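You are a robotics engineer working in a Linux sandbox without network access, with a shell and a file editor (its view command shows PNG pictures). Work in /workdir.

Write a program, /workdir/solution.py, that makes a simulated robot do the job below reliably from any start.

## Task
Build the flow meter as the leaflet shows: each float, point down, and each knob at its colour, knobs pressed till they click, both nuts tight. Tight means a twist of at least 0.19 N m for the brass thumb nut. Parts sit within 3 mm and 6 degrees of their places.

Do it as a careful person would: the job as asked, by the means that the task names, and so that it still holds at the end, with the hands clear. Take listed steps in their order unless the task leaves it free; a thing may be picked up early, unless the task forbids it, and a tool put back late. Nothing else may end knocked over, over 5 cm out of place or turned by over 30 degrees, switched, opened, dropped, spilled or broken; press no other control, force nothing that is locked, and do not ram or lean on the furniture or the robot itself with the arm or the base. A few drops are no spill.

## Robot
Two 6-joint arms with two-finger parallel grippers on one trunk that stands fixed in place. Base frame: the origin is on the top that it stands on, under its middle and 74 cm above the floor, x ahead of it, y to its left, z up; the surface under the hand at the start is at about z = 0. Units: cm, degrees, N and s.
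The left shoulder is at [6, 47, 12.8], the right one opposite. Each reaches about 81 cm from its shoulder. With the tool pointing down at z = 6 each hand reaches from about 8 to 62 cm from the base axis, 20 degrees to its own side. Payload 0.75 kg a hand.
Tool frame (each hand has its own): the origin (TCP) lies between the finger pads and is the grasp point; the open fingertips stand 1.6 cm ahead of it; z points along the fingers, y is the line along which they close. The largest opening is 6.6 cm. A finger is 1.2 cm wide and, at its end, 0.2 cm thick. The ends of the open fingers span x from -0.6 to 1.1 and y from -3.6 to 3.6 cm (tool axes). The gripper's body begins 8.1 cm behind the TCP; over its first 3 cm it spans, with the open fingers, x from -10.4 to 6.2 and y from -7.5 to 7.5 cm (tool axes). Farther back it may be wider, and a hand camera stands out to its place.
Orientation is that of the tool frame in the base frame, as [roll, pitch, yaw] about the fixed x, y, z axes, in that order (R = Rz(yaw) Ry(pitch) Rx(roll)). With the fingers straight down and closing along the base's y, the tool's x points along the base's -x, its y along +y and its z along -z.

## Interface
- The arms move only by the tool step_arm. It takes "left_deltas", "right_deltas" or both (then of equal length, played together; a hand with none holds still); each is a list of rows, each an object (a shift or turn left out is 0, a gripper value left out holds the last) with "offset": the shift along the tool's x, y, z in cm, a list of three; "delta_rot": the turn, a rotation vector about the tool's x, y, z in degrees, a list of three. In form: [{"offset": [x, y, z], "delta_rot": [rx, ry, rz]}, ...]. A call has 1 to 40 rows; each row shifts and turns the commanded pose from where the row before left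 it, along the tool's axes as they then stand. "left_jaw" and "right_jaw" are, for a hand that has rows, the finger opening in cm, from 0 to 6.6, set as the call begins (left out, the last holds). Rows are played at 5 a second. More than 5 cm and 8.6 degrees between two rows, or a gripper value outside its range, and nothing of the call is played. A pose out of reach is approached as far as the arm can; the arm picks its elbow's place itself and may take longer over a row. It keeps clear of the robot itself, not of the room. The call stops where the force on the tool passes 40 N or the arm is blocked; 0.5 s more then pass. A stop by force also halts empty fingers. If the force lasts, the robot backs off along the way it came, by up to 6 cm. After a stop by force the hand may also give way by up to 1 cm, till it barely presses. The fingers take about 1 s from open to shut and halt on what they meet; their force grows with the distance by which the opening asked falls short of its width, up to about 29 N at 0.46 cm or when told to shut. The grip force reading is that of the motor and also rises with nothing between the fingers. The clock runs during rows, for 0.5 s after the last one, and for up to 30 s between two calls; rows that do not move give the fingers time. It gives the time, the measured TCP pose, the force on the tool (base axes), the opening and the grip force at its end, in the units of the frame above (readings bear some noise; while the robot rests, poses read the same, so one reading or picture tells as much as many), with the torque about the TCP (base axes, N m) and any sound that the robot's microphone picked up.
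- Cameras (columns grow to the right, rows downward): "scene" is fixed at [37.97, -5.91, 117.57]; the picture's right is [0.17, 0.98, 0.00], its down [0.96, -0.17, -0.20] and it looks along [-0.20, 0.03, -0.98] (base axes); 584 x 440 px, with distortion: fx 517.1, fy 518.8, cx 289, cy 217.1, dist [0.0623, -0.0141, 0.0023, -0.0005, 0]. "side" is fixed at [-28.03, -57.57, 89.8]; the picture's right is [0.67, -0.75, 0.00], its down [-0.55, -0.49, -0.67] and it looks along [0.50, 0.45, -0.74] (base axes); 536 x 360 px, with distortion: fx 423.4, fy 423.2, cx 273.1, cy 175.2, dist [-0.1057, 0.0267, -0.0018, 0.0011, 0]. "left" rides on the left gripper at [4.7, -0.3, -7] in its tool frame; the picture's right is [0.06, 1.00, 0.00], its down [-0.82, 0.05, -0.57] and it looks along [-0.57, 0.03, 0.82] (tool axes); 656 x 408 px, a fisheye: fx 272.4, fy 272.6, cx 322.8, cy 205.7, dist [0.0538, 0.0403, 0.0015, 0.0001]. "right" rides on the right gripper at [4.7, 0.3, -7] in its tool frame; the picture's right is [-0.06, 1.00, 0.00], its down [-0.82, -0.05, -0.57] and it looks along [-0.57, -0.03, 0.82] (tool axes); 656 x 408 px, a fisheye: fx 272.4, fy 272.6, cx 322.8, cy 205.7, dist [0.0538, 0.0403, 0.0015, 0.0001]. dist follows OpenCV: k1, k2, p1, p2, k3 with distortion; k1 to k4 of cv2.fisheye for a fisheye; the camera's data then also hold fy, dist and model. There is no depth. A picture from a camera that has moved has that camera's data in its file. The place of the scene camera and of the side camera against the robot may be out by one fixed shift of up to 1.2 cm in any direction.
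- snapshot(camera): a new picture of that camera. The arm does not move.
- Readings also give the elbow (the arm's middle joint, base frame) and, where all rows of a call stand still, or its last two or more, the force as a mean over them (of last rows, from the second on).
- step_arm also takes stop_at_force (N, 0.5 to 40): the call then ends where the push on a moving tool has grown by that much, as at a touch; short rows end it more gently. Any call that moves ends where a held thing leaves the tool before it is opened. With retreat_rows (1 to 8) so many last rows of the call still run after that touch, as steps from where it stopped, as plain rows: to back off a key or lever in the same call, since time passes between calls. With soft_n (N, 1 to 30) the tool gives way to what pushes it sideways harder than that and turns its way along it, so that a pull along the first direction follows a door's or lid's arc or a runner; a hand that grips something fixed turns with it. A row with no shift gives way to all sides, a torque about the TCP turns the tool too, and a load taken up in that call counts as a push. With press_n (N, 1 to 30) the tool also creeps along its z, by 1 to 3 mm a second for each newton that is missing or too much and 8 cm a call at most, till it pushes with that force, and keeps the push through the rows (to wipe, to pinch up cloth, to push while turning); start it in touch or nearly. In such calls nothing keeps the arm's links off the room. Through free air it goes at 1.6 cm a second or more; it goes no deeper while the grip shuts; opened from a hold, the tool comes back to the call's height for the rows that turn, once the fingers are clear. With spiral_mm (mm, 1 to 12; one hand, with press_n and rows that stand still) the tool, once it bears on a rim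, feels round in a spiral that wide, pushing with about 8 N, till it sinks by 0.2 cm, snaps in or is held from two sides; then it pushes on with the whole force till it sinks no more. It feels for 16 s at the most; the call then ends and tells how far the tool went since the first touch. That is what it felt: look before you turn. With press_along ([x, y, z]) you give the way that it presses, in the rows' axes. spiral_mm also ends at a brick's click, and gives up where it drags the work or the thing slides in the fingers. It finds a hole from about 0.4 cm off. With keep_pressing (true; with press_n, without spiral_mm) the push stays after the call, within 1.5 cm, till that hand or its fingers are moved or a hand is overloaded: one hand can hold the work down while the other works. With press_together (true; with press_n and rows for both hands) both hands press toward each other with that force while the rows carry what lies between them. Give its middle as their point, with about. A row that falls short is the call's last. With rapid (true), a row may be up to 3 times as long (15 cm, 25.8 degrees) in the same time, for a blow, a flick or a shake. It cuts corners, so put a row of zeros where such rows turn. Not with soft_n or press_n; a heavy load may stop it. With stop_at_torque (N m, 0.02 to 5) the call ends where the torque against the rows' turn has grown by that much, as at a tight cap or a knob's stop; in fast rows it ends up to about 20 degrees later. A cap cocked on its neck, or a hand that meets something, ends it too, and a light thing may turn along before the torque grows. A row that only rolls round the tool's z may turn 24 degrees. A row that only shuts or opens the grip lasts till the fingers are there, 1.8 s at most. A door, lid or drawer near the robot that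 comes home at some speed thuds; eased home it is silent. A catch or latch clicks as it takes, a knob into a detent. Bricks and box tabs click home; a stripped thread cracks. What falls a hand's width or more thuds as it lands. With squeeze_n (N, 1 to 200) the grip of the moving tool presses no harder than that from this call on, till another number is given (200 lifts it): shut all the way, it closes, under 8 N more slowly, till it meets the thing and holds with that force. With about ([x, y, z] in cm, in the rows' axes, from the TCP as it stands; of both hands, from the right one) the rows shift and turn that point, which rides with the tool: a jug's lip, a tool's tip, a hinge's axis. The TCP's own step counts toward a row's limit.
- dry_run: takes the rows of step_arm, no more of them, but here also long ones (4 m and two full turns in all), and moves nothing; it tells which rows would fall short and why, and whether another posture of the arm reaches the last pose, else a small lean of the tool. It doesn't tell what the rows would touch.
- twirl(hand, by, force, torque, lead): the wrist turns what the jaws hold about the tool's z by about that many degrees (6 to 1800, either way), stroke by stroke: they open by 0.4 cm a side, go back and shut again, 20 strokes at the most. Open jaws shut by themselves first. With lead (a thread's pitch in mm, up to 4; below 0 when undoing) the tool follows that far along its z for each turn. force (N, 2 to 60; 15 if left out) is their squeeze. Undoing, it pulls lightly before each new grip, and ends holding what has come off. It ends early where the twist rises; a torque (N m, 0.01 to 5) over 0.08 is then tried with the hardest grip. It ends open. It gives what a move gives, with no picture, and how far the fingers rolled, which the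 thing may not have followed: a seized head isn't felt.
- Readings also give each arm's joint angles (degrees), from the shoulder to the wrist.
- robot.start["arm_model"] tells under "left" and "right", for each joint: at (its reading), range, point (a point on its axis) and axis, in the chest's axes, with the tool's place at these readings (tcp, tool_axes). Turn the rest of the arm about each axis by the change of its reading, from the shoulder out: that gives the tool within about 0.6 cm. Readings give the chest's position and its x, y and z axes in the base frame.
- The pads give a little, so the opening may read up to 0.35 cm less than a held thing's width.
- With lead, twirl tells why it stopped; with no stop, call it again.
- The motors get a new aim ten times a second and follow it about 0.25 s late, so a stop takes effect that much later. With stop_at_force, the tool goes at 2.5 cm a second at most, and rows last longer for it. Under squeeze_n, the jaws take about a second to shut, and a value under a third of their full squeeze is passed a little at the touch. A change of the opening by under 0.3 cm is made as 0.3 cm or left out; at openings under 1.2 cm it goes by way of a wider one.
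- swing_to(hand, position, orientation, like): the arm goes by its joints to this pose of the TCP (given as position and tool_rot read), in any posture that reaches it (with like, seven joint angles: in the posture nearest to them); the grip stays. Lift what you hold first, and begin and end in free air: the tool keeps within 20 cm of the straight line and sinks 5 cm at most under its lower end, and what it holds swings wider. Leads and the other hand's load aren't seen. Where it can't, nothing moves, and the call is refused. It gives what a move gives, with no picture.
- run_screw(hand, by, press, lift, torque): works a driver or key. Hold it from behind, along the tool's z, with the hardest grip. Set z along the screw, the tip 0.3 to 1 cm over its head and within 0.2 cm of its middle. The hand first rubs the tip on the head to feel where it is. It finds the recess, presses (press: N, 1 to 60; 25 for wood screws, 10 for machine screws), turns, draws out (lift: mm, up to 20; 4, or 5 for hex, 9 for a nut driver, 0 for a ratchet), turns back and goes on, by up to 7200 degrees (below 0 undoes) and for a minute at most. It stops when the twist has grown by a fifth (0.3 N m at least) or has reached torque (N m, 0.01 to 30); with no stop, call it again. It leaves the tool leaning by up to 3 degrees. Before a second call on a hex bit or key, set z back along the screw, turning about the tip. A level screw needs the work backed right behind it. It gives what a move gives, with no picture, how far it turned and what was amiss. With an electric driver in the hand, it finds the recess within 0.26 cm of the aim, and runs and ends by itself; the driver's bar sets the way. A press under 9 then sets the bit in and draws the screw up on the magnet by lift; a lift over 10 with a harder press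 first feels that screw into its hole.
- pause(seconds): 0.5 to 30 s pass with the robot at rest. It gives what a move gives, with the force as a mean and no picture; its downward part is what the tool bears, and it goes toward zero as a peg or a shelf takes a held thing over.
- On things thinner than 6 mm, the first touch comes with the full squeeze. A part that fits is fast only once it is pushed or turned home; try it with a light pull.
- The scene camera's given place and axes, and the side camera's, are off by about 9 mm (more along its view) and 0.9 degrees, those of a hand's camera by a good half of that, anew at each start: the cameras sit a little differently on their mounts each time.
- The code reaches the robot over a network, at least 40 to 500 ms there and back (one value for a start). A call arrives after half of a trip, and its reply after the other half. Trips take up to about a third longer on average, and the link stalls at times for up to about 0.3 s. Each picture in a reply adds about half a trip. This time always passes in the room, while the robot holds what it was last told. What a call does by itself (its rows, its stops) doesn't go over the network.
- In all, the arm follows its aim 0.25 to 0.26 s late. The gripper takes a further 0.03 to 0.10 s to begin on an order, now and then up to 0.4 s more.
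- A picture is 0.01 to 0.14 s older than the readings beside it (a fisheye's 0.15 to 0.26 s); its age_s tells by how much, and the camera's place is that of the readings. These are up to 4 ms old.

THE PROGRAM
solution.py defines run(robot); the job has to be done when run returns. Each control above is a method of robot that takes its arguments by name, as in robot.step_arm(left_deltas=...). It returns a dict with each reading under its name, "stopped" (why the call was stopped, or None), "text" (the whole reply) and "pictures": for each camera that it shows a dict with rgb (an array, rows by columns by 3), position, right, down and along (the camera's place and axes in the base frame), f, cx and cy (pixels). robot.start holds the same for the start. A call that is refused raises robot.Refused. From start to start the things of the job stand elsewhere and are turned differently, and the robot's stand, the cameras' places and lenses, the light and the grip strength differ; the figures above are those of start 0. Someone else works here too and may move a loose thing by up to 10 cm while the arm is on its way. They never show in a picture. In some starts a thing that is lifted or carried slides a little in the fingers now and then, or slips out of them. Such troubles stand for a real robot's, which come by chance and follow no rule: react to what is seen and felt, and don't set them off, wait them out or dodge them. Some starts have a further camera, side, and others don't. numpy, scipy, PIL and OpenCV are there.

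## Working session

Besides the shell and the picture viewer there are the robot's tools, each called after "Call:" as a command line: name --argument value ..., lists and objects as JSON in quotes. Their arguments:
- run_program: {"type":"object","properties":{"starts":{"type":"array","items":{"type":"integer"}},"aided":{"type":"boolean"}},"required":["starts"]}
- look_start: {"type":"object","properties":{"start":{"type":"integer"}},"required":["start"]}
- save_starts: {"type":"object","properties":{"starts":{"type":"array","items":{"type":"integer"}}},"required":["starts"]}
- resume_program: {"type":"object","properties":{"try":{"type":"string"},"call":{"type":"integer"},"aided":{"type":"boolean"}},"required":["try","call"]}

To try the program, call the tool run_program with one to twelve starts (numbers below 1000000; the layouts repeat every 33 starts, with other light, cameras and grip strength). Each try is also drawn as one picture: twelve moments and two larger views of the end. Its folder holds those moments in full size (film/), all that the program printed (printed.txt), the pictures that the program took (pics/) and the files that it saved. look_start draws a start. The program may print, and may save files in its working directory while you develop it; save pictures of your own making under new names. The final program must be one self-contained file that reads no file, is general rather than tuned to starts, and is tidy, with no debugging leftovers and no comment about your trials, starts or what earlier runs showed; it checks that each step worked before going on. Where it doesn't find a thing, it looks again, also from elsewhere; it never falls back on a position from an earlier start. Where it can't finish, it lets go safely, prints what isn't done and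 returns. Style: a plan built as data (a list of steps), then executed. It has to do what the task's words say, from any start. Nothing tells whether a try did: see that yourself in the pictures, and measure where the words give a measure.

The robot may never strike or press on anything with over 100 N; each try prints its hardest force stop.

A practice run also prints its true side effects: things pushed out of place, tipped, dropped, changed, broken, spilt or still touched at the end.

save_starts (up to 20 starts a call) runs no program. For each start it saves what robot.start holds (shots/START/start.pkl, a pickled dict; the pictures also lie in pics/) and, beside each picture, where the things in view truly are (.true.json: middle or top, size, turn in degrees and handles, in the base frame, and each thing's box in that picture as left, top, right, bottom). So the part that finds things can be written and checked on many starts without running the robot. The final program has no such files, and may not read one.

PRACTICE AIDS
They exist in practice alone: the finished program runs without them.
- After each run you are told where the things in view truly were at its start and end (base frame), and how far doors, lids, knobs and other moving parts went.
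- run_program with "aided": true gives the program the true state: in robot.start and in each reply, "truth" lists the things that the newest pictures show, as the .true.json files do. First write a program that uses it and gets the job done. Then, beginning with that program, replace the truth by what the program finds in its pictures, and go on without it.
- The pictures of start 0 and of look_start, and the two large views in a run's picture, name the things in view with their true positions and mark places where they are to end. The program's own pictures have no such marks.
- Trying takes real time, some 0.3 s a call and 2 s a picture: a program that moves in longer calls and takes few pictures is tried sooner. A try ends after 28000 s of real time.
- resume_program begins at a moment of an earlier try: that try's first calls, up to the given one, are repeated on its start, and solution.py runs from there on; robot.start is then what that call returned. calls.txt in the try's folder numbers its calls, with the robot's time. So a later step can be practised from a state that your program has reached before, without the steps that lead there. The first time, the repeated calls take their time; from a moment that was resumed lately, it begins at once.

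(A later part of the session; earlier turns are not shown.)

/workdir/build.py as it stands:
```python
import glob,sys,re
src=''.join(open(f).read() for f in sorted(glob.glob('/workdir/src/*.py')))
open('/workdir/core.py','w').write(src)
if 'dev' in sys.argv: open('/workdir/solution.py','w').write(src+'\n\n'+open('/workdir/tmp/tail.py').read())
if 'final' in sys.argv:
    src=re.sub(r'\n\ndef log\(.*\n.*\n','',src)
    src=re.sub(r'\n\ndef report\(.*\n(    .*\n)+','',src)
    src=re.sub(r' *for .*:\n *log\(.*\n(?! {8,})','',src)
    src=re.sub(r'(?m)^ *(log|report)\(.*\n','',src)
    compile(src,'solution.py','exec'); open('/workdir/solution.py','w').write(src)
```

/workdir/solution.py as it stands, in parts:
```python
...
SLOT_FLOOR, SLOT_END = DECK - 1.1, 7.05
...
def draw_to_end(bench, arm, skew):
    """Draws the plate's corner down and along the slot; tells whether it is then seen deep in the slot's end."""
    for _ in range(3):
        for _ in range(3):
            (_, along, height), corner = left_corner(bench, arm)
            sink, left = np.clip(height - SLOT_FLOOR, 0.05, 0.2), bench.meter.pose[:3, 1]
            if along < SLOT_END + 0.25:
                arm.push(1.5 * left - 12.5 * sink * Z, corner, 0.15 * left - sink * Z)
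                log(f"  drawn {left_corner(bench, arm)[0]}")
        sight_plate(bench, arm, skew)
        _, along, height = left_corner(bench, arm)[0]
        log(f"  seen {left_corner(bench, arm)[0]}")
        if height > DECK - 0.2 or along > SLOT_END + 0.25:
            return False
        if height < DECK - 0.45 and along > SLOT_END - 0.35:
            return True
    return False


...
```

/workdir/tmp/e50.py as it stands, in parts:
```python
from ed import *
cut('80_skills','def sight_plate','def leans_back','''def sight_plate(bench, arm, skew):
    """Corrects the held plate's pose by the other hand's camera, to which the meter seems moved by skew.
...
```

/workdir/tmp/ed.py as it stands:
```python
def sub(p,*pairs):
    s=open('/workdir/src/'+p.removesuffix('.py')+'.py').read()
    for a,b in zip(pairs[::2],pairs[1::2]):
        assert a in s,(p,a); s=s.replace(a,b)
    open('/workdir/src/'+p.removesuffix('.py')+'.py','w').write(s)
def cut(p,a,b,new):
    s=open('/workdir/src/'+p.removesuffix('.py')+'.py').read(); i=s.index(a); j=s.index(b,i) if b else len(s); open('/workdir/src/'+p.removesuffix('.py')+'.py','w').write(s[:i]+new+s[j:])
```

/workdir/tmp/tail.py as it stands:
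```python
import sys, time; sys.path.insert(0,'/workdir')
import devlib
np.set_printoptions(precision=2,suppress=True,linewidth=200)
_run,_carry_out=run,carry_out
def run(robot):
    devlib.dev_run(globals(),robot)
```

```bash
cd /workdir/tmp && python3 - <<'EOF'
from ed import *
sub('80_skills','''    for _ in range(3):
        for _ in range(3):
            (_, along''','''    for short in (0.3, 0.35, 0.5):
        for _ in range(3):
            (_, along''','along > SLOT_END - 0.35','along > SLOT_END - short')
EOF
cd .. && python3 build.py final && python3 tmp/lint.py; diff tmp/final_v3.py solution.py; cp solution.py tmp/final_v4.py
```

```text
undefined set()
long lines []
['logs = np.log(cv2.GaussianBlur(view.rgb.astype(np.float32), (0, 0), 0.6) + 4)', 'print(f"{step.shape.name}: {trouble}")', 'print(f"survey: {trouble}")', 'print(f"withdrawing: {trouble}")', 'print(f"Stopped, because {trouble}. Not done: {\', \'.join(step.shape.name for step in left)}.")']
270c270
<     def settle(self, goal, tolerance, point=(0, 0, 1), tries=8):
---
>     def settle(self, goal, tolerance, point=(0, 0, 1), weights=(1, 1, 0.5)):
280c280
<         for count in range(tries):
---
>         for count in range(8):
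283c283
<             if norm(miss * [1, 1, 0.5]) < tolerance * (1 + 0.1 * count):
---
>             if norm(miss * weights) < tolerance * (1 + 0.1 * count):
742a743
> SLOT_FLOOR, SLOT_END = DECK - 1.1, 7.05
1598a1600,1601
>     if part.shape is PLATE and place.entry:  # the arm needs length to spare, to make up for a swing between the pads
>         awkward += np.interp(q[0, :, 2], (28, 45), (8, 0))
1950a1954,1956
> CORNERS = np.array([(0, -7, 0), (0, 7, 0)])
> 
> 
1966c1972,1975
<     """Corrects the held plate's pose by the other hand's camera, to which the meter seems moved by skew."""
---
>     """Corrects the held plate's pose by the other hand's camera, to which the meter seems moved by skew.
> 
>     It may have slid or swung between the pads, but stays midway between them.
>     """
1969,1972c1978,1982
<     guess, hiders = skew @ arm.pose @ arm.load.pose, solids_of(bench.standing())
<     spread = play_of((0.1, 0.1, 0.3), (2.5, 0.4, 0.4), pose(apply(inverse(arm.load.pose), PAD)))
<     near, far = (fit(PLATE, shifted(guess, -slid * Z), [view], spread, hiders, 1500) for slid in (0, 0.9))
<     found = far if far.score > near.score + 0.05 else near
---
>     tool, grip, hiders = skew @ arm.pose, centred(PLATE, arm.load.pose), solids_of(bench.standing())
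>     spread = play_of((0.1, 0.1, 0.3), (2.5, 0.4, 0.4), pose(apply(inverse(grip), PAD)))
>     fits = [fit(PLATE, shifted(tool @ swung_by(grip, swung), -slid * Z), [view], spread, hiders, 500)
>             for slid in (-0.8, 0, 0.8, 1.6) for swung in (-4, 0, 4)]
>     found = max(fits, key=lambda found: found.evidence - 2 * norm(apply(found.pose - tool @ grip, CORNERS), axis=1).max())
1974c1984
<         arm.load.pose = inverse(skew @ arm.pose) @ found.pose
---
>         arm.load.pose = inverse(tool) @ found.pose
1978,1980c1988,2008
<     """The held plate's lower left corner in the meter's frame."""
<     corners = apply(inverse(bench.meter.pose) @ arm.pose @ arm.load.pose, [(0, -7, 0), (0, 7, 0)])
<     return corners[corners[:, 1].argmax()]
---
>     """The held plate's lower left corner in the meter's frame, and in the tool's."""
>     corners = apply(arm.load.pose, CORNERS)
>     by_meter = apply(inverse(bench.meter.pose) @ arm.pose, corners)
>     return by_meter[by_meter[:, 1].argmax()], corners[by_meter[:, 1].argmax()]
> 
> 
> def draw_to_end(bench, arm, skew):
>     """Draws the plate's corner down and along the slot; tells whether it is then seen deep in the slot's end."""
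>     for short in (0.3, 0.35, 0.5):
>         for _ in range(3):
>             (_, along, height), corner = left_corner(bench, arm)
>             sink, left = np.clip(height - SLOT_FLOOR, 0.05, 0.2), bench.meter.pose[:3, 1]
>             if along < SLOT_END + 0.25:
>                 arm.push(1.5 * left - 12.5 * sink * Z, corner, 0.15 * left - sink * Z)
>         sight_plate(bench, arm, skew)
>         _, along, height = left_corner(bench, arm)[0]
>         if height > DECK - 0.2 or along > SLOT_END + 0.25:
>             return False
>         if height < DECK - 0.45 and along > SLOT_END - short:
>             return True
>     return False
1989,1990c2017,2018
<     for behind, short in ((0, 0.35), (0, 0.35), (-0.1, 0.5), (0.1, 0.5), (-0.2, 0.35), (0.2, 0.35)):
<         start = shifted(place.pose, behind * back - short * left)
---
>     for behind in (0, 0, -0.12, 0.12, -0.24, 0.24):
>         start = shifted(place.pose, behind * back - 0.45 * left)
1992c2020
<         arm.slide(over(arm, start, place.entry + 0.5), step=0.4)
---
>         arm.slide(over(arm, start, place.entry + 0.6), step=0.4)
1994c2022
<         arm.settle(over(arm, start, place.entry + 0.25), 0.06, arm.load.pose[:3, 3])
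---
>         arm.settle(over(arm, start, place.entry + 0.3), 0.06, left_corner(bench, arm)[1], (1, 0.4, 0.3))
1996,1998d2023
<         for _ in range(3):
<             corner = apply(inverse(arm.pose) @ bench.meter.pose, left_corner(bench, arm))
<             arm.push(1.5 * left - 2.5 * Z, corner, 0.15 * left - 0.2 * Z)
2000,2007c2025,2029
<         _, along, height = left_corner(bench, arm)
<         if height < DECK - 0.45 and 6.7 < along < 7.3:
<             break
<         arm.slide(shifted(arm.pose, 1.8 * Z), learn=0)
<     else:
<         raise Trouble("the backing plate does not go into its slot")
<     let_go(arm, step.seat_in(bench.meter), "released", place.aside)
<     bench.rise(arm)
---
>         if left_corner(bench, arm)[0][2] < DECK - 0.2 and draw_to_end(bench, arm, skew):
>             let_go(arm, step.seat_in(bench.meter), "released", place.aside)
>             return bench.rise(arm)
>         arm.slide(shifted(arm.pose, (DECK + 1.2 - left_corner(bench, arm)[0][2]) * Z), learn=0)
>     raise Trouble("the backing plate does not go into its slot")
2158c2180
< PLATE_SEAT = (SLOT_X, 0, DECK - 1.1)
---
> PLATE_SEAT = (SLOT_X, 0, SLOT_FLOOR)
2269,2271c2291,2294
<         if arm.load and step.shape is not PLATE:
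<             costs = put_costs(bench, arm, arm.load.part, step.place(bench.meter), arm.load.pose[None])
<             if attempt % 3 == 0 or costs.min() > 4 * EASY:
---
>         if arm.load:
>             cost = put_costs(bench, arm, arm.load.part, step.place(bench.meter), arm.load.pose[None]).min()
>             tries, limit = (5, 20 * EASY) if step.shape is PLATE else (3, 4 * EASY)  # on its edge, the plate may topple
>             if attempt % tries == 0 or cost > limit:
```

Call:
run_program --starts '[436,437,438,439,440,441,442,443,444,445,446,447]'

```text
start 436: the program ran to its end; ended at 1782 s after 941 calls; force stops 0; side effects: none; picture: runs/053_start436/film.png
truly, at the start (base frame, cm): flow tube middle [41.3, 38.5, 5.1], turned -81.0 degrees; red float middle [36.4, 32.1, 2.6], turned -81.0 degrees; outlet stopper middle [24.0, 7.9, 2.3], turned 1.0 degrees; flow tube middle [42.2, 33.1, 5.1], turned -81.0 degrees; yellow float middle [23.2, 25.8, 1.1], turned 9.0 degrees; outlet stopper middle [13.8, -3.9, 2.3], turned 116.0 degrees; flow tube middle [43.0, 27.6, 5.1], turned -81.0 degrees; blue float middle [26.0, 42.3, 1.1], turned 28.0 degrees; outlet stopper middle [23.7, -1.1, 2.3], turned 51.0 degrees; spacer sleeve middle [33.4, -10.7, 4.9], turned -77.0 degrees; spacer sleeve middle [37.3, -27.8, 4.9], turned -77.0 degrees; backing plate middle [39.1, -18.4, 5.3], turned -77.0 degrees; head bar middle [6.8, -13.9, 0.8], turned 4.0 degrees; red valve knob middle [21.8, 16.8, 0.9], turned -138.0 degrees; yellow valve knob middle [29.8, 35.1, 0.9], turned -15.0 degrees; blue valve knob middle [18.0, 30.3, 0.9], turned 137.0 degrees
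truly, at the end (base frame, cm): flow tube middle [32.0, 5.4, 6.5], turned -119.0 degrees; red float middle [32.0, 14.6, 3.1], turned -58.0 degrees; outlet stopper middle [32.0, 5.4, 12.4], turned 120.0 degrees; flow tube middle [32.0, 14.6, 6.5], turned -105.0 degrees; yellow float middle [32.1, 10.0, 3.1], turned 83.0 degrees; outlet stopper middle [32.0, 14.7, 12.4], turned 146.0 degrees; flow tube middle [32.0, 10.0, 6.5], turned -118.0 degrees; blue float middle [32.0, 5.4, 3.1], turned -12.0 degrees; outlet stopper middle [32.0, 10.0, 12.4], turned 8.0 degrees; spacer sleeve middle [32.0, 18.6, 7.7], turned -68.0 degrees; spacer sleeve middle [32.0, 1.4, 7.7], turned -53.0 degrees; backing plate middle [33.8, 10.1, 7.1], turned -90.0 degrees; head bar middle [32.0, 10.0, 12.7], turned 90.0 degrees; red valve knob middle [27.8, 14.6, 3.8], turned -78.0 degrees; yellow valve knob middle [27.8, 10.0, 3.8], turned -16.0 degrees; blue valve knob middle [27.8, 5.4, 3.8], turned -178.0 degrees

start 437: the program ran to its end; ended at 1643 s after 906 calls; force stops 0; side effects: none; picture: runs/053_start437/film.png
truly, at the start (base frame, cm): flow tube middle [24.9, 30.5, 5.1], turned -86.0 degrees; red float middle [19.5, 24.6, 2.6], turned -86.0 degrees; outlet stopper middle [7.2, -12.9, 2.3], turned 21.0 degrees; flow tube middle [25.3, 25.1, 5.1], turned -86.0 degrees; yellow float middle [15.9, 11.6, 1.7], turned -171.0 degrees; outlet stopper middle [30.7, -9.9, 2.3], turned 56.0 degrees; flow tube middle [25.7, 19.6, 5.1], turned -86.0 degrees; blue float middle [16.3, 32.2, 1.1], turned 43.0 degrees; outlet stopper middle [22.3, -42.8, 2.3], turned -174.0 degrees; spacer sleeve middle [25.2, -17.4, 4.9], turned -82.0 degrees; spacer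 sleeve middle [27.6, -34.8, 4.9], turned -82.0 degrees; backing plate middle [30.1, -25.6, 5.3], turned -82.0 degrees; head bar middle [6.6, -28.5, 0.8], turned 103.0 degrees; red valve knob middle [4.8, 15.3, 0.9], turned -156.0 degrees; yellow valve knob middle [0.1, 25.7, 0.9], turned -151.0 degrees; blue valve knob middle [10.0, 28.1, 0.9], turned -164.0 degrees
truly, at the end (base frame, cm): flow tube middle [22.0, 4.6, 6.5], turned -119.0 degrees; red float middle [22.0, 4.6, 3.1], turned -97.0 degrees; outlet stopper middle [22.0, 4.6, 12.4], turned 6.0 degrees; flow tube middle [22.0, -4.6, 6.5], turned -106.0 degrees; yellow float middle [22.0, 0.0, 3.1], turned -84.0 degrees; outlet stopper middle [22.0, 0.0, 12.4], turned 71.0 degrees; flow tube middle [22.0, 0.0, 6.5], turned -106.0 degrees; blue float middle [22.0, -4.5, 3.1], turned -34.0 degrees; outlet stopper middle [22.0, -4.6, 12.4], turned -114.0 degrees; spacer sleeve middle [22.0, 8.7, 7.7], turned -57.0 degrees; spacer sleeve middle [22.0, -8.6, 7.7], turned -54.0 degrees; backing plate middle [23.8, 0.1, 7.1], turned -90.0 degrees; head bar middle [22.0, 0.0, 12.7], turned 90.0 degrees; red valve knob middle [17.8, 4.6, 3.8], turned 115.0 degrees; yellow valve knob middle [17.8, 0.0, 3.8], turned -75.0 degrees; blue valve knob middle [17.8, -4.6, 3.8], turned -118.0 degrees

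start 438: the program ran to its end; ended at 1746 s after 1032 calls; force stops 0; side effects: none; picture: runs/053_start438/film.png
truly, at the start (base frame, cm): flow tube middle [38.0, 38.9, 5.1], turned -101.0 degrees; red float middle [39.8, 31.6, 1.1], turned 95.0 degrees; outlet stopper middle [20.5, -30.8, 2.3], turned 154.0 degrees; flow tube middle [36.9, 33.5, 5.1], turned -101.0 degrees; yellow float middle [38.0, 23.8, 1.1], turned 47.0 degrees; outlet stopper middle [38.6, -33.8, 2.3], turned -149.0 degrees; flow tube middle [35.9, 28.1, 5.1], turned -101.0 degrees; blue float middle [41.3, 39.8, 1.1], turned -8.0 degrees; outlet stopper middle [27.6, -20.2, 2.3], turned 33.0 degrees; spacer sleeve middle [38.2, -10.4, 4.9], turned -86.0 degrees; spacer sleeve middle [39.4, -27.9, 4.9], turned -86.0 degrees; backing plate middle [42.6, -18.9, 5.3], turned -86.0 degrees; head bar middle [12.0, -26.5, 0.8], turned -93.0 degrees; red valve knob middle [16.3, 21.9, 0.9], turned 49.0 degrees; yellow valve knob middle [21.6, 34.9, 0.9], turned -90.0 degrees; blue valve knob middle [24.1, 41.8, 0.9], turned -78.0 degrees
truly, at the end (base frame, cm): flow tube middle [32.0, 10.0, 6.5], turned -151.0 degrees; outlet stopper middle [32.0, 14.6, 12.4], turned -146.0 degrees; flow tube middle [32.0, 14.6, 6.5], turned -120.0 degrees; yellow float middle [31.9, 10.0, 3.1], turned 76.0 degrees; outlet stopper middle [32.0, 5.4, 12.4], turned -117.0 degrees; flow tube middle [32.0, 5.4, 6.5], turned -133.0 degrees; blue float middle [32.0, 5.4, 3.1], turned -16.0 degrees; outlet stopper middle [32.0, 10.0, 12.4], turned 31.0 degrees; spacer sleeve middle [32.0, 18.6, 7.7], turned -67.0 degrees; spacer sleeve middle [32.0, 1.4, 7.7], turned -53.0 degrees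; backing plate middle [33.8, 10.1, 7.1], turned -90.0 degrees; head bar middle [32.0, 10.0, 12.7], turned -90.0 degrees; red valve knob middle [27.8, 14.6, 3.8], turned 124.0 degrees; yellow valve knob middle [27.8, 10.0, 3.8], turned -90.0 degrees; blue valve knob middle [27.8, 5.4, 3.8], turned 117.0 degrees; brass thumb nut middle [32.0, 18.6, 14.2], turned 124.0 degrees

start 439: the program ran to its end; ended at 1684 s after 987 calls; force stops 1, the hardest at 47 N; side effects: none; picture: runs/053_start439/film.png
truly, at the start (base frame, cm): flow tube middle [36.1, 45.7, 5.1], turned -97.0 degrees; red float middle [29.6, 40.9, 2.6], turned -97.0 degrees; outlet stopper middle [33.5, 12.2, 2.3], turned -50.0 degrees; flow tube middle [35.4, 40.2, 5.1], turned -97.0 degrees; yellow float middle [19.1, 26.1, 1.1], turned -70.0 degrees; outlet stopper middle [22.7, -33.0, 2.3], turned 175.0 degrees; flow tube middle [34.7, 34.7, 5.1], turned -97.0 degrees; blue float middle [30.3, 46.4, 2.6], turned -97.0 degrees; outlet stopper middle [18.7, -23.9, 2.3], turned -180.0 degrees; spacer sleeve middle [36.2, 0.7, 4.9], turned -101.0 degrees; spacer sleeve middle [32.7, -16.6, 4.9], turned -101.0 degrees; backing plate middle [38.2, -8.7, 5.3], turned -101.0 degrees; head bar middle [15.1, -12.9, 0.8], turned 21.0 degrees; red valve knob middle [10.5, 23.4, 0.9], turned -151.0 degrees; yellow valve knob middle [20.5, 48.8, 0.9], turned -3.0 degrees; blue valve knob middle [25.3, 28.5, 0.9], turned 165.0 degrees
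truly, at the end (base frame, cm): flow tube middle [27.0, 15.0, 6.5], turned -150.0 degrees; outlet stopper middle [27.0, 19.7, 12.4], turned -110.0 degrees; flow tube middle [27.0, 10.4, 6.5], turned -150.0 degrees; yellow float middle [27.0, 15.0, 3.1], turned -41.0 degrees; outlet stopper middle [27.0, 10.4, 12.4], turned 178.0 degrees; flow tube middle [27.0, 19.6, 6.5], turned -135.0 degrees; outlet stopper middle [27.0, 15.0, 12.4], turned 166.0 degrees; spacer sleeve middle [27.0, 23.6, 7.7], turned -90.0 degrees; spacer sleeve middle [27.0, 6.4, 7.7], turned -83.0 degrees; backing plate middle [28.8, 15.0, 7.1], turned 90.0 degrees; head bar middle [27.0, 15.1, 12.7], turned -90.0 degrees; red valve knob middle [22.8, 19.6, 3.8], turned -76.0 degrees; yellow valve knob middle [22.8, 15.0, 3.8], turned -151.0 degrees; blue valve knob middle [22.8, 10.4, 3.8], turned -60.0 degrees; brass thumb nut middle [27.0, 6.4, 14.2], turned 40.0 degrees; brass thumb nut middle [27.0, 23.6, 14.2], turned 75.0 degrees
head bar: the right arm stopped: stopped in row 3 (right hand): the force on the tool passed its limit at 47 N (the readings are from after the stop); the commanded pose is now the measured one
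head bar: the head bar is not where it was

start 440: the program ran to its end; ended at 1444 s after 914 calls; force stops 0; side effects: none; picture: runs/053_start440/film.png
truly, at the start (base frame, cm): flow tube middle [35.8, 41.5, 5.1], turned -90.0 degrees; red float middle [25.5, 35.2, 1.1], turned -45.0 degrees; outlet stopper middle [15.0, 1.5, 2.3], turned -135.0 degrees; flow tube middle [35.8, 36.0, 5.1], turned -90.0 degrees; yellow float middle [40.9, 32.6, 1.1], turned -19.0 degrees; outlet stopper middle [24.4, -22.0, 2.3], turned 14.0 degrees; flow tube middle [35.8, 30.5, 5.1], turned -90.0 degrees; blue float middle [28.1, 49.5, 1.1], turned 115.0 degrees; outlet stopper middle [35.9, -38.3, 2.3], turned -135.0 degrees; spacer sleeve middle [41.1, -5.7, 4.9], turned -104.0 degrees; spacer sleeve middle [36.9, -22.8, 4.9], turned -104.0 degrees; backing plate middle [42.7, -15.1, 5.3], turned -104.0 degrees; head bar middle [8.2, -20.7, 0.8], turned 78.0 degrees; red valve knob middle [26.9, 24.4, 0.9], turned -114.0 degrees; yellow valve knob middle [24.1, 48.0, 0.9], turned -101.0 degrees; blue valve knob middle [16.2, 32.7, 0.9], turned -59.0 degrees
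truly, at the end (base frame, cm): flow tube middle [32.0, 10.0, 6.5], turned -135.0 degrees; red float middle [32.1, 14.6, 3.1], turned -49.0 degrees; outlet stopper middle [32.0, 14.6, 12.4], turned -104.0 degrees; flow tube middle [32.0, 5.4, 6.5], turned -136.0 degrees; yellow float middle [32.0, 10.0, 3.1], turned -46.0 degrees; outlet stopper middle [32.0, 5.4, 12.4], turned 14.0 degrees; flow tube middle [32.0, 14.6, 6.5], turned -104.0 degrees; blue float middle [32.0, 5.4, 3.1], turned 83.0 degrees; outlet stopper middle [32.0, 10.0, 12.4], turned -74.0 degrees; spacer sleeve middle [32.0, 18.6, 7.7], turned -90.0 degrees; spacer sleeve middle [32.0, 1.4, 7.7], turned -75.0 degrees; backing plate middle [33.6, 10.0, 7.1], turned -90.0 degrees; head bar middle [32.0, 10.0, 12.7], turned 90.0 degrees; red valve knob middle [27.8, 14.6, 3.8], turned -24.0 degrees; yellow valve knob middle [27.8, 10.0, 3.8], turned -131.0 degrees; blue valve knob middle [27.8, 5.4, 3.8], turned -149.0 degrees

start 441: the program ran to its end; ended at 1326 s after 890 calls; force stops 0; side effects: none; picture: runs/053_start441/film.png
truly, at the start (base frame, cm): flow tube middle [41.1, 35.7, 5.1], turned -107.0 degrees; red float middle [23.5, 39.0, 1.1], turned -144.0 degrees; outlet stopper middle [17.4, 6.8, 2.3], turned 65.0 degrees; flow tube middle [39.4, 30.5, 5.1], turned -107.0 degrees; yellow float middle [26.1, 34.4, 1.1], turned 146.0 degrees; outlet stopper middle [27.6, -21.6, 2.3], turned 19.0 degrees; flow tube middle [37.8, 25.2, 5.1], turned -107.0 degrees; blue float middle [24.1, 42.3, 1.1], turned 36.0 degrees; outlet stopper middle [25.9, -33.9, 2.3], turned 162.0 degrees; spacer sleeve middle [38.9, -7.8, 4.9], turned -84.0 degrees;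 spacer sleeve middle [40.6, -25.4, 4.9], turned -84.0 degrees; backing plate middle [43.5, -16.2, 5.3], turned -84.0 degrees; head bar middle [17.0, -20.6, 0.8], turned -68.0 degrees; red valve knob middle [11.9, 22.9, 0.9], turned -72.0 degrees; yellow valve knob middle [17.8, 35.6, 0.9], turned 130.0 degrees; blue valve knob middle [10.1, 34.1, 0.9], turned -84.0 degrees
truly, at the end (base frame, cm): flow tube middle [32.0, 14.7, 6.5], turned -135.0 degrees; red float middle [32.1, 14.6, 3.1], turned -138.0 degrees; outlet stopper middle [32.0, 14.7, 12.4], turned 95.0 degrees; flow tube middle [32.0, 5.4, 6.5], turned -136.0 degrees; yellow float middle [32.0, 10.0, 3.1], turned 134.0 degrees; outlet stopper middle [32.0, 10.0, 12.4], turned 48.0 degrees; flow tube middle [32.0, 10.0, 6.5], turned -137.0 degrees; blue float middle [32.0, 5.4, 3.1], turned 44.0 degrees; outlet stopper middle [32.0, 5.4, 12.4], turned -169.0 degrees; spacer sleeve middle [32.0, 18.6, 7.7], turned -68.0 degrees; spacer sleeve middle [32.0, 1.4, 7.7], turned -53.0 degrees; backing plate middle [33.8, 10.1, 7.1], turned -90.0 degrees; head bar middle [32.0, 10.1, 12.7], turned -90.0 degrees; red valve knob middle [27.8, 14.6, 3.8], turned 9.0 degrees; yellow valve knob middle [27.8, 10.0, 3.8], turned 145.0 degrees; blue valve knob middle [27.8, 5.4, 3.8], turned -162.0 degrees

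start 442: the program ran to its end; ended at 1599 s after 919 calls; force stops 0; side effects: none; picture: runs/053_start442/film.png
truly, at the start (base frame, cm): flow tube middle [32.1, 38.5, 5.1], turned -86.0 degrees; red float middle [26.7, 32.6, 2.6], turned -86.0 degrees; outlet stopper middle [37.0, -2.4, 2.3], turned -35.0 degrees; flow tube middle [32.5, 33.0, 5.1], turned -86.0 degrees; yellow float middle [27.1, 27.1, 2.6], turned -86.0 degrees; outlet stopper middle [15.5, -8.2, 2.3], turned -16.0 degrees; flow tube middle [32.9, 27.5, 5.1], turned -86.0 degrees; blue float middle [20.8, 46.3, 1.1], turned 131.0 degrees; outlet stopper middle [6.1, -22.1, 2.3], turned 13.0 degrees; spacer sleeve middle [28.5, -10.4, 4.9], turned -77.0 degrees; spacer sleeve middle [32.4, -27.5, 4.9], turned -77.0 degrees; backing plate middle [34.2, -18.1, 5.3], turned -77.0 degrees; head bar middle [1.8, -16.9, 0.8], turned 34.0 degrees; red valve knob middle [3.5, 25.6, 0.9], turned 34.0 degrees; yellow valve knob middle [16.9, 27.9, 0.9], turned -6.0 degrees; blue valve knob middle [10.3, 36.5, 0.9], turned -30.0 degrees
truly, at the end (base frame, cm): flow tube middle [27.0, 0.4, 6.5], turned -120.0 degrees; red float middle [26.9, 9.6, 3.1], turned -122.0 degrees; outlet stopper middle [27.0, 5.0, 12.4], turned -35.0 degrees; flow tube middle [27.0, 9.6, 6.5], turned -120.0 degrees; yellow float middle [27.0, 5.1, 3.1], turned -61.0 degrees; outlet stopper middle [27.0, 9.6, 12.4], turned -1.0 degrees; flow tube middle [27.0, 5.0, 6.5], turned -105.0 degrees; blue float middle [27.0, 0.4, 3.1], turned 113.0 degrees; outlet stopper middle [27.0, 0.4, 12.4], turned -17.0 degrees; spacer sleeve middle [27.0, 13.6, 7.7], turned -82.0 degrees; spacer sleeve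 middle [27.0, -3.6, 7.7], turned -54.0 degrees; backing plate middle [28.8, 5.1, 7.1], turned -90.0 degrees; head bar middle [27.0, 5.0, 12.7], turned 90.0 degrees; red valve knob middle [22.8, 9.6, 3.8], turned 125.0 degrees; yellow valve knob middle [22.8, 5.0, 3.8], turned 23.0 degrees; blue valve knob middle [22.8, 0.4, 3.8], turned -103.0 degrees

start 443: the program ran to its end; ended at 1632 s after 939 calls; force stops 0; side effects: none; picture: runs/053_start443/film.png
truly, at the start (base frame, cm): flow tube middle [36.3, 33.8, 5.1], turned -70.0 degrees; red float middle [32.7, 26.6, 2.6], turned -70.0 degrees; outlet stopper middle [29.8, -50.1, 2.3], turned 136.0 degrees; flow tube middle [38.1, 28.6, 5.1], turned -70.0 degrees; yellow float middle [28.8, 15.2, 1.1], turned 85.0 degrees; outlet stopper middle [32.8, -42.2, 2.3], turned 11.0 degrees; flow tube middle [40.0, 23.4, 5.1], turned -70.0 degrees; blue float middle [30.8, 31.8, 2.6], turned -70.0 degrees; outlet stopper middle [43.6, -11.7, 2.3], turned 105.0 degrees; spacer sleeve middle [37.9, -18.8, 4.9], turned -88.0 degrees; spacer sleeve middle [38.5, -36.4, 4.9], turned -88.0 degrees; backing plate middle [42.0, -27.5, 5.3], turned -88.0 degrees; head bar middle [14.2, -22.3, 0.8], turned 43.0 degrees; red valve knob middle [18.1, 13.4, 0.9], turned -86.0 degrees; yellow valve knob middle [30.6, 41.4, 0.9], turned 153.0 degrees; blue valve knob middle [0.3, 19.7, 0.9], turned -174.0 degrees
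truly, at the end (base frame, cm): flow tube middle [32.0, 4.6, 6.5], turned -105.0 degrees; red float middle [32.0, 4.7, 3.1], turned -51.0 degrees; outlet stopper middle [32.0, 4.6, 12.4], turned -164.0 degrees; flow tube middle [32.0, -4.6, 6.5], turned -105.0 degrees; yellow float middle [32.0, 0.1, 3.1], turned 156.0 degrees; outlet stopper middle [32.0, -4.6, 12.4], turned 56.0 degrees; flow tube middle [32.0, 0.0, 6.5], turned -90.0 degrees; blue float middle [32.0, -4.7, 3.1], turned -82.0 degrees; outlet stopper middle [32.0, 0.0, 12.4], turned 120.0 degrees; spacer sleeve middle [32.0, -8.6, 7.7], turned -75.0 degrees; spacer sleeve middle [32.0, 8.6, 7.7], turned -53.0 degrees; backing plate middle [33.8, 0.1, 7.1], turned -90.0 degrees; head bar middle [32.0, 0.1, 12.7], turned 90.0 degrees; red valve knob middle [27.8, 4.6, 3.8], turned -11.0 degrees; yellow valve knob middle [27.8, 0.0, 3.8], turned 139.0 degrees; blue valve knob middle [27.8, -4.6, 3.8], turned -83.0 degrees

start 444: the program ran to its end; ended at 1827 s after 1081 calls; force stops 0; side effects: none; picture: runs/053_start444/film.png
truly, at the start (base frame, cm): flow tube middle [35.8, 41.5, 5.1], turned -90.0 degrees; red float middle [27.2, 36.2, 1.1], turned -172.0 degrees; outlet stopper middle [18.5, -15.3, 2.3], turned 80.0 degrees; flow tube middle [35.8, 36.0, 5.1], turned -90.0 degrees; yellow float middle [26.0, 29.0, 1.1], turned 85.0 degrees; outlet stopper middle [18.1, -37.2, 2.3], turned -8.0 degrees; flow tube middle [35.8, 30.5, 5.1], turned -90.0 degrees; blue float middle [39.5, 37.8, 1.1], turned -12.0 degrees; outlet stopper middle [21.0, -9.1, 2.3], turned 67.0 degrees; spacer sleeve middle [36.6, -5.7, 4.9], turned -89.0 degrees; spacer sleeve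 middle [36.9, -23.3, 4.9], turned -89.0 degrees; backing plate middle [40.6, -14.4, 5.3], turned -89.0 degrees; head bar middle [13.0, -23.3, 0.8], turned 78.0 degrees; red valve knob middle [11.6, 18.4, 0.9], turned -107.0 degrees; yellow valve knob middle [19.2, 46.8, 0.9], turned -61.0 degrees; blue valve knob middle [19.3, 33.5, 0.9], turned -64.0 degrees
truly, at the end (base frame, cm): flow tube middle [32.0, 10.0, 6.5], turned -135.0 degrees; red float middle [32.0, 14.6, 3.1], turned 158.0 degrees; outlet stopper middle [32.0, 10.0, 12.4], turned 123.0 degrees; flow tube middle [32.0, 5.4, 6.5], turned -135.0 degrees; yellow float middle [32.0, 9.9, 3.1], turned 45.0 degrees; outlet stopper middle [32.0, 5.4, 12.4], turned -113.0 degrees; flow tube middle [32.0, 14.6, 6.5], turned -105.0 degrees; blue float middle [32.0, 5.5, 3.1], turned -45.0 degrees; outlet stopper middle [32.0, 14.6, 12.4], turned 67.0 degrees; spacer sleeve middle [32.0, 18.6, 7.7], turned -45.0 degrees; spacer sleeve middle [32.0, 1.4, 7.7], turned -52.0 degrees; backing plate middle [33.8, 10.1, 7.1], turned -90.0 degrees; head bar middle [32.0, 10.0, 12.7], turned 90.0 degrees; red valve knob middle [27.8, 14.6, 3.8], turned 8.0 degrees; yellow valve knob middle [27.8, 10.0, 3.8], turned 136.0 degrees; blue valve knob middle [27.8, 5.4, 3.8], turned 162.0 degrees
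red knob: the red knob is not where it was
head bar: the left arm stopped: stopped in row 7 (left hand): the held thing left the tool; the commanded pose is now the measured one

start 445: the program ran to its end; ended at 1518 s after 959 calls; force stops 0; side effects: none; picture: runs/053_start445/film.png
truly, at the start (base frame, cm): flow tube middle [36.4, 37.2, 5.1], turned -111.0 degrees; red float middle [28.5, 40.3, 1.1], turned -171.0 degrees; outlet stopper middle [38.7, -17.0, 2.3], turned 30.0 degrees; flow tube middle [34.4, 32.1, 5.1], turned -111.0 degrees; yellow float middle [36.1, 27.4, 1.1], turned 23.0 degrees; outlet stopper middle [8.6, -3.8, 2.3], turned 10.0 degrees; flow tube middle [32.4, 27.0, 5.1], turned -111.0 degrees; blue float middle [21.2, 50.5, 1.1], turned 66.0 degrees; outlet stopper middle [39.1, 9.4, 2.3], turned 125.0 degrees; spacer sleeve middle [30.0, -8.2, 4.9], turned -90.0 degrees; spacer sleeve middle [30.0, -25.8, 4.9], turned -90.0 degrees; backing plate middle [33.8, -17.0, 5.3], turned -90.0 degrees; head bar middle [13.4, -12.3, 0.8], turned 172.0 degrees; red valve knob middle [16.8, 14.1, 0.9], turned 82.0 degrees; yellow valve knob middle [18.4, 43.3, 0.9], turned -93.0 degrees; blue valve knob middle [10.0, 34.3, 0.9], turned -23.0 degrees
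truly, at the end (base frame, cm): flow tube middle [27.0, 10.0, 6.5], turned -156.0 degrees; outlet stopper middle [27.0, 5.4, 12.4], turned -30.0 degrees; flow tube middle [27.0, 5.4, 6.5], turned -155.0 degrees; yellow float middle [27.1, 10.0, 3.1], turned -7.0 degrees; outlet stopper middle [27.0, 10.0, 12.4], turned 19.0 degrees; flow tube middle [27.0, 14.6, 6.5], turned -137.0 degrees; blue float middle [27.0, 5.4, 3.1], turned 34.0 degrees; outlet stopper middle [27.0, 14.6, 12.4], turned 109.0 degrees; spacer sleeve middle [27.0, 18.6, 7.7], turned -83.0 degrees; spacer sleeve middle [27.0, 1.4, 7.7], turned -79.0 degrees; backing plate middle [28.8, 10.0, 7.1], turned -90.0 degrees; head bar middle [27.0, 10.0, 12.7], turned 90.0 degrees; red valve knob middle [22.8, 14.6, 3.8], turned 161.0 degrees; yellow valve knob middle [22.8, 10.0, 3.8], turned 132.0 degrees; blue valve knob middle [22.8, 5.4, 3.8], turned -98.0 degrees; brass thumb nut middle [27.0, 18.6, 14.2], turned 50.0 degrees

start 446: the program ran to its end; ended at 1753 s after 994 calls; force stops 0; side effects: none; picture: runs/053_start446/film.png
truly, at the start (base frame, cm): flow tube middle [35.8, 31.5, 5.1], turned -90.0 degrees; red float middle [30.0, 26.0, 2.6], turned -90.0 degrees; outlet stopper middle [40.0, -0.8, 2.3], turned 35.0 degrees; flow tube middle [35.8, 26.0, 5.1], turned -90.0 degrees; yellow float middle [33.8, 15.5, 1.1], turned 90.0 degrees; outlet stopper middle [43.4, -36.2, 2.3], turned 18.0 degrees; flow tube middle [35.8, 20.5, 5.1], turned -90.0 degrees; blue float middle [40.7, 30.7, 1.1], turned 167.0 degrees; outlet stopper middle [43.0, -16.5, 2.3], turned -59.0 degrees; spacer sleeve middle [33.2, -16.7, 4.9], turned -88.0 degrees;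 spacer sleeve middle [33.9, -34.3, 4.9], turned -88.0 degrees; backing plate middle [37.3, -25.3, 5.3], turned -88.0 degrees; head bar middle [17.9, -13.1, 0.8], turned 63.0 degrees; red valve knob middle [20.9, 10.7, 0.9], turned -102.0 degrees; yellow valve knob middle [25.0, 31.9, 0.9], turned 151.0 degrees; blue valve knob middle [22.1, 18.9, 0.9], turned -77.0 degrees
truly, at the end (base frame, cm): flow tube middle [32.0, 4.6, 6.5], turned -119.0 degrees; red float middle [32.0, 4.6, 3.1], turned -88.0 degrees; outlet stopper middle [32.0, -4.6, 12.4], turned 65.0 degrees; flow tube middle [32.0, -4.6, 6.5], turned -120.0 degrees; yellow float middle [31.9, 0.0, 3.1], turned 81.0 degrees; outlet stopper middle [32.0, 4.6, 12.4], turned 64.0 degrees; flow tube middle [32.0, 0.0, 6.5], turned -105.0 degrees; blue float middle [32.0, -4.5, 3.1], turned 134.0 degrees; outlet stopper middle [32.0, 0.1, 12.4], turned -59.0 degrees; spacer sleeve middle [32.0, 8.6, 7.7], turned -77.0 degrees; spacer sleeve middle [32.0, -8.6, 7.7], turned -53.0 degrees; backing plate middle [33.8, 0.0, 7.1], turned -90.0 degrees; head bar middle [32.0, 0.1, 12.7], turned 90.0 degrees; red valve knob middle [27.8, 4.6, 3.8], turned -161.0 degrees; yellow valve knob middle [27.8, 0.0, 3.8], turned 165.0 degrees; blue valve knob middle [27.8, -4.6, 3.8], turned -59.0 degrees
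blue knob: the blue knob is not where it was

start 447: the program ran to its end; ended at 1431 s after 939 calls; force stops 0; side effects: none; picture: runs/053_start447/film.png
truly, at the start (base frame, cm): flow tube middle [43.6, 41.9, 5.1], turned -110.0 degrees; red float middle [25.4, 35.2, 1.1], turned -25.0 degrees; outlet stopper middle [29.5, -4.0, 2.3], turned 88.0 degrees; flow tube middle [41.7, 36.7, 5.1], turned -110.0 degrees; yellow float middle [25.8, 30.1, 1.1], turned 119.0 degrees; outlet stopper middle [28.5, -39.1, 2.3], turned 172.0 degrees; flow tube middle [39.9, 31.5, 5.1], turned -110.0 degrees; blue float middle [37.4, 47.5, 1.1], turned 31.0 degrees; outlet stopper middle [45.2, -10.1, 2.3], turned 33.0 degrees; spacer sleeve middle [36.0, -10.0, 4.9], turned -96.0 degrees; spacer sleeve middle [34.1, -27.5, 4.9], turned -96.0 degrees; backing plate middle [38.8, -19.1, 5.3], turned -96.0 degrees; head bar middle [16.9, -20.4, 0.8], turned 41.0 degrees; red valve knob middle [19.2, 18.7, 0.9], turned -36.0 degrees; yellow valve knob middle [21.6, 49.7, 0.9], turned -174.0 degrees; blue valve knob middle [23.3, 25.3, 0.9], turned 100.0 degrees
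truly, at the end (base frame, cm): flow tube middle [32.0, 10.0, 6.5], turned -162.0 degrees; outlet stopper middle [32.0, 14.6, 12.4], turned 104.0 degrees; flow tube middle [32.0, 14.6, 6.5], turned -150.0 degrees; yellow float middle [32.0, 10.0, 3.1], turned 147.0 degrees; outlet stopper middle [32.0, 10.0, 12.4], turned -125.0 degrees; flow tube middle [32.0, 5.4, 6.5], turned -154.0 degrees; blue float middle [31.9, 5.3, 3.1], turned 71.0 degrees; outlet stopper middle [32.0, 5.4, 12.4], turned 154.0 degrees; spacer sleeve middle [32.0, 18.6, 7.7], turned -71.0 degrees; spacer sleeve middle [32.0, 1.4, 7.7], turned -78.0 degrees; backing plate middle [33.8, 10.0, 7.1], turned -90.0 degrees; head bar middle [32.0, 10.0, 12.7], turned 90.0 degrees; red valve knob middle [27.8, 14.6, 3.8], turned 26.0 degrees; yellow valve knob middle [27.8, 10.0, 3.8], turned 141.0 degrees; blue valve knob middle [27.8, 5.4, 3.8], turned 131.0 degrees; brass thumb nut middle [32.0, 1.4, 14.2], turned 18.0 degrees
```

```bash
cd /workdir; python3 tmp/ends2.py 053 nuts; cp tmp/o_nuts.png tmp/n053.png; cat tmp/ends3.py | head -30; grep -n -i "stop\|limit" runs/053_start439/calls.txt | head; cat tmp/sheet.py
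```

```text
import sys,re
src=open('tmp/ends2.py').read().split("mode=sys.argv")[0]; exec(src)
ims=[]
for k in map(int,sys.argv[2:]):
    r='runs/%s_start%d'%(sys.argv[1],k); m=np.array([*M[k%33],0.]); L=list(pics(r)); pt=m+[0,0,4]
    c=[(p,v) for p,v in L if np.linalg.norm(v.given[:3,3]-pt)<26 and v.within(v.project(pt),20) and v.given[2,3]>17]
    n=len(c)
    for p,v in [c[int(f*n)] for f in (0.45,0.52,0.58,0.64)]: ims.append(crop(p,v,pt,8,380,'%d %s'%(k,p.split('/')[-1][:-4])))
cv2.imwrite('tmp/o.png',np.vstack([np.hstack(ims[i:i+4]) for i in range(0,len(ims),4)]))
import sys,glob,re,cv2,numpy as np
r,a,b=sys.argv[1],int(sys.argv[2]),int(sys.argv[3]); w=int(sys.argv[4]) if sys.argv[4:] else 6
fs=sorted((int(re.match(r'\d+',f.split('/')[-1]).group()),f) for f in glob.glob('runs/%s/pics/*.png'%r))
ims=[]
for n,f in fs:
    if a<=n<=b and f.endswith(('left.png','right.png')):
        im=cv2.imread(f)[:300,110:540]; s=1560//w; im=cv2.resize(im,(s,int(s*300/430)),interpolation=cv2.INTER_AREA)
        cv2.putText(im,f.split('/')[-1][:-4],(3,14),0,0.5,(0,255,255),1); ims.append(im)
while len(ims)%w: ims.append(0*ims[0])
cv2.imwrite('tmp/o.png',np.vstack([np.hstack(ims[i:i+w]) for i in range(0,len(ims),w)])); print(len(ims))
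```

View /workdir/tmp/n053.png

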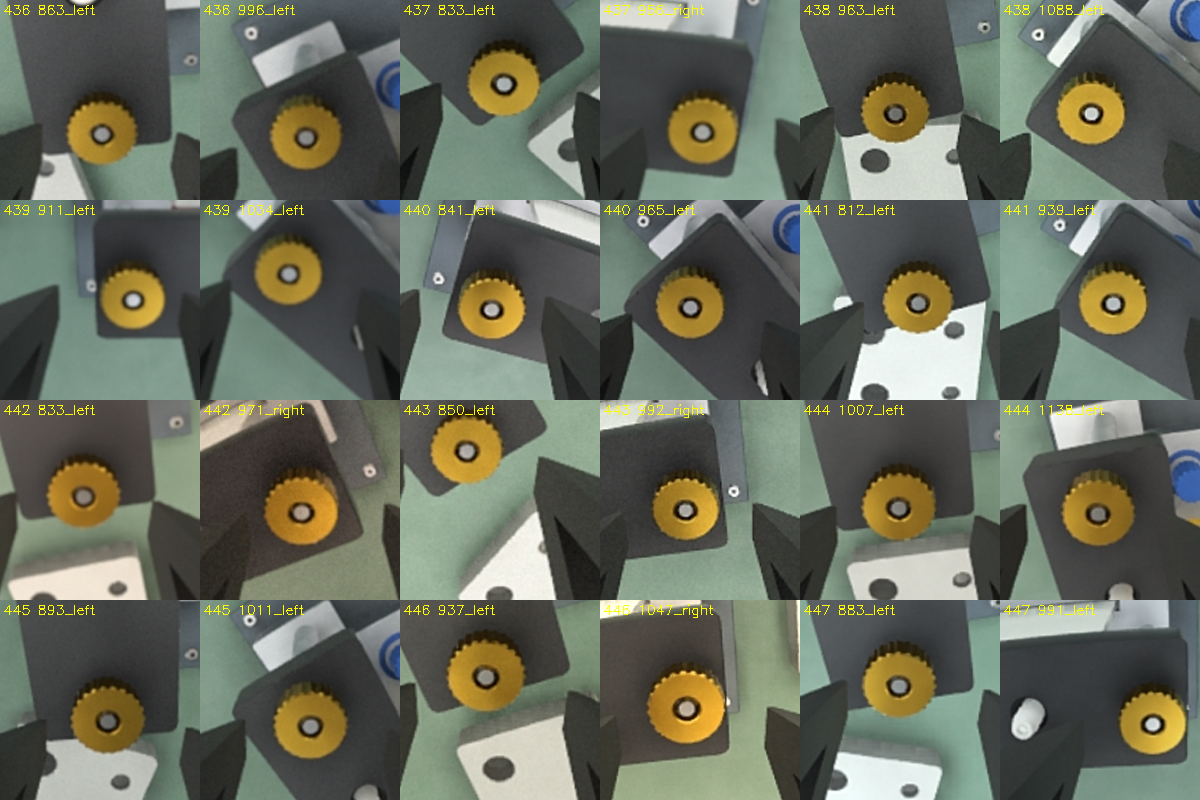

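```bash
cd /workdir && python3 tmp/ends3.py 053 438 439 445 447; cp tmp/o.png tmp/f053.png; awk 'NR>=600 && NR<=760' runs/053_start439/calls.txt | cut -c1-110 | awk '{printf "%s | ", $0; if (NR%3==0) print ""}' | head -60; ls runs/053_start439 runs/053_start439/film
```

```text
600 1002.0 s pause | 601 1002.2 s snapshot | 602 1009.7 s step_arm | 
603 1010.9 s pause | 604 1011.1 s snapshot | 605 1018.7 s step_arm | 
606 1018.9 s dry_run | 607 1026.3 s step_arm | 608 1027.5 s pause | 
609 1027.6 s snapshot | 610 1029.4 s step_arm | 611 1031.2 s step_arm | 
612 1032.5 s step_arm | 613 1034.0 s step_arm | 614 1035.1 s pause | 
615 1036.0 s step_arm | 616 1037.2 s pause | 617 1038.7 s step_arm | 
618 1039.5 s dry_run | 619 1040.8 s step_arm | 620 1041.9 s pause | 
621 1042.1 s snapshot | 622 1043.4 s pause | 623 1044.3 s step_arm | 
624 1045.4 s pause | 625 1046.3 s step_arm | 626 1052.0 s step_arm | 
627 1060.7 s step_arm | 628 1063.9 s step_arm | 629 1065.1 s pause | 
630 1065.3 s snapshot | 631 1068.8 s step_arm | 632 1069.9 s pause | 
633 1070.1 s snapshot | 634 1078.8 s step_arm | 635 1080.1 s step_arm | 
636 1081.3 s pause | 637 1081.5 s snapshot | 638 1083.7 s step_arm | 
639 1084.8 s pause | 640 1085.0 s snapshot | 641 1087.5 s step_arm | 
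642 1088.7 s pause | 643 1088.8 s snapshot | 644 1091.0 s step_arm | 
645 1092.1 s pause | 646 1092.3 s snapshot | 647 1094.8 s step_arm | 
648 1096.0 s pause | 649 1096.1 s snapshot | 650 1098.9 s step_arm | 
651 1100.1 s pause | 652 1100.3 s snapshot | 653 1103.8 s step_arm | 
654 1105.0 s pause | 655 1105.1 s snapshot | 656 1107.2 s step_arm | 
657 1108.5 s pause | 658 1108.6 s snapshot | 659 1114.4 s step_arm | 
660 1123.1 s step_arm | 661 1126.5 s step_arm | 662 1127.7 s pause | 
663 1127.8 s snapshot | 664 1131.4 s step_arm | 665 1132.5 s pause | 
666 1132.7 s snapshot | 667 1141.4 s step_arm | 668 1142.5 s step_arm | 
669 1143.6 s pause | 670 1143.8 s snapshot | 671 1145.9 s step_arm | 
672 1147.0 s pause | 673 1147.2 s snapshot | 674 1150.8 s step_arm | 
675 1151.9 s pause | 676 1152.1 s snapshot | 677 1154.3 s step_arm | 
678 1155.4 s pause | 679 1155.6 s snapshot | 680 1158.5 s step_arm | 
681 1159.7 s pause | 682 1159.8 s snapshot | 683 1162.3 s step_arm | 
684 1163.5 s pause | 685 1163.7 s snapshot | 686 1167.2 s step_arm | 
687 1168.3 s pause | 688 1168.5 s snapshot | 689 1171.1 s step_arm | 
690 1172.2 s pause | 691 1172.4 s snapshot | 692 1180.2 s step_arm | 
693 1180.5 s dry_run | 694 1189.5 s step_arm | 695 1190.5 s step_arm | 
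696 1191.7 s pause | 697 1191.8 s snapshot | 698 1193.6 s step_arm | 
699 1194.8 s step_arm | 700 1196.3 s step_arm | 701 1197.6 s step_arm | 
702 1198.9 s step_arm | 703 1200.0 s pause | 704 1200.2 s snapshot | 
705 1202.1 s step_arm | 706 1204.1 s step_arm | 707 1205.3 s pause | 
708 1205.4 s snapshot | 709 1213.2 s step_arm | 710 1214.4 s pause | 
711 1214.5 s snapshot | 712 1216.5 s step_arm | 713 1217.6 s pause | 
714 1217.8 s snapshot | 715 1219.3 s step_arm | 716 1220.6 s step_arm | 
717 1221.9 s step_arm | 718 1223.3 s step_arm | 719 1224.8 s step_arm | 
720 1226.0 s step_arm | 721 1227.1 s step_arm | 722 1228.8 s step_arm | 
723 1230.0 s pause | 724 1230.1 s snapshot | 725 1240.8 s step_arm | 
726 1240.9 s dry_run | 727 1244.6 s step_arm | 728 1245.7 s pause | 
729 1245.8 s snapshot | 730 1247.7 s step_arm | 731 1249.0 s step_arm | 
732 1250.4 s step_arm | 733 1251.6 s pause | 734 1251.7 s snapshot | 
735 1252.9 s step_arm | 736 1255.0 s step_arm | 737 1256.1 s pause | 
738 1256.3 s snapshot | 739 1260.6 s step_arm | 740 1261.8 s pause | 
741 1262.0 s snapshot | 742 1263.7 s step_arm | 743 1264.9 s pause | 
744 1265.0 s snapshot | 745 1266.6 s step_arm | 746 1267.8 s step_arm | 
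747 1269.1 s step_arm | 748 1270.2 s step_arm | 749 1271.5 s step_arm | 
750 1272.7 s step_arm | 751 1273.8 s step_arm | 752 1275.7 s step_arm | 
753 1284.3 s step_arm | 754 1284.7 s dry_run | 755 1293.1 s step_arm | 
756 1294.3 s pause | 757 1294.5 s snapshot | 758 1296.3 s step_arm | 
759 1297.8 s step_arm | 760 1298.9 s pause | runs/053_start439:
calls.txt
film
film.png
pics
printed.txt
solution.py

runs/053_start439/film:
00_0s.png
01_55s.png
02_100s.png
03_177s.png
04_276s.png
05_388s.png
06_602s.png
07_790s.png
08_989s.png
09_1221s.png
10_1434s.png
11_1684s.png
```

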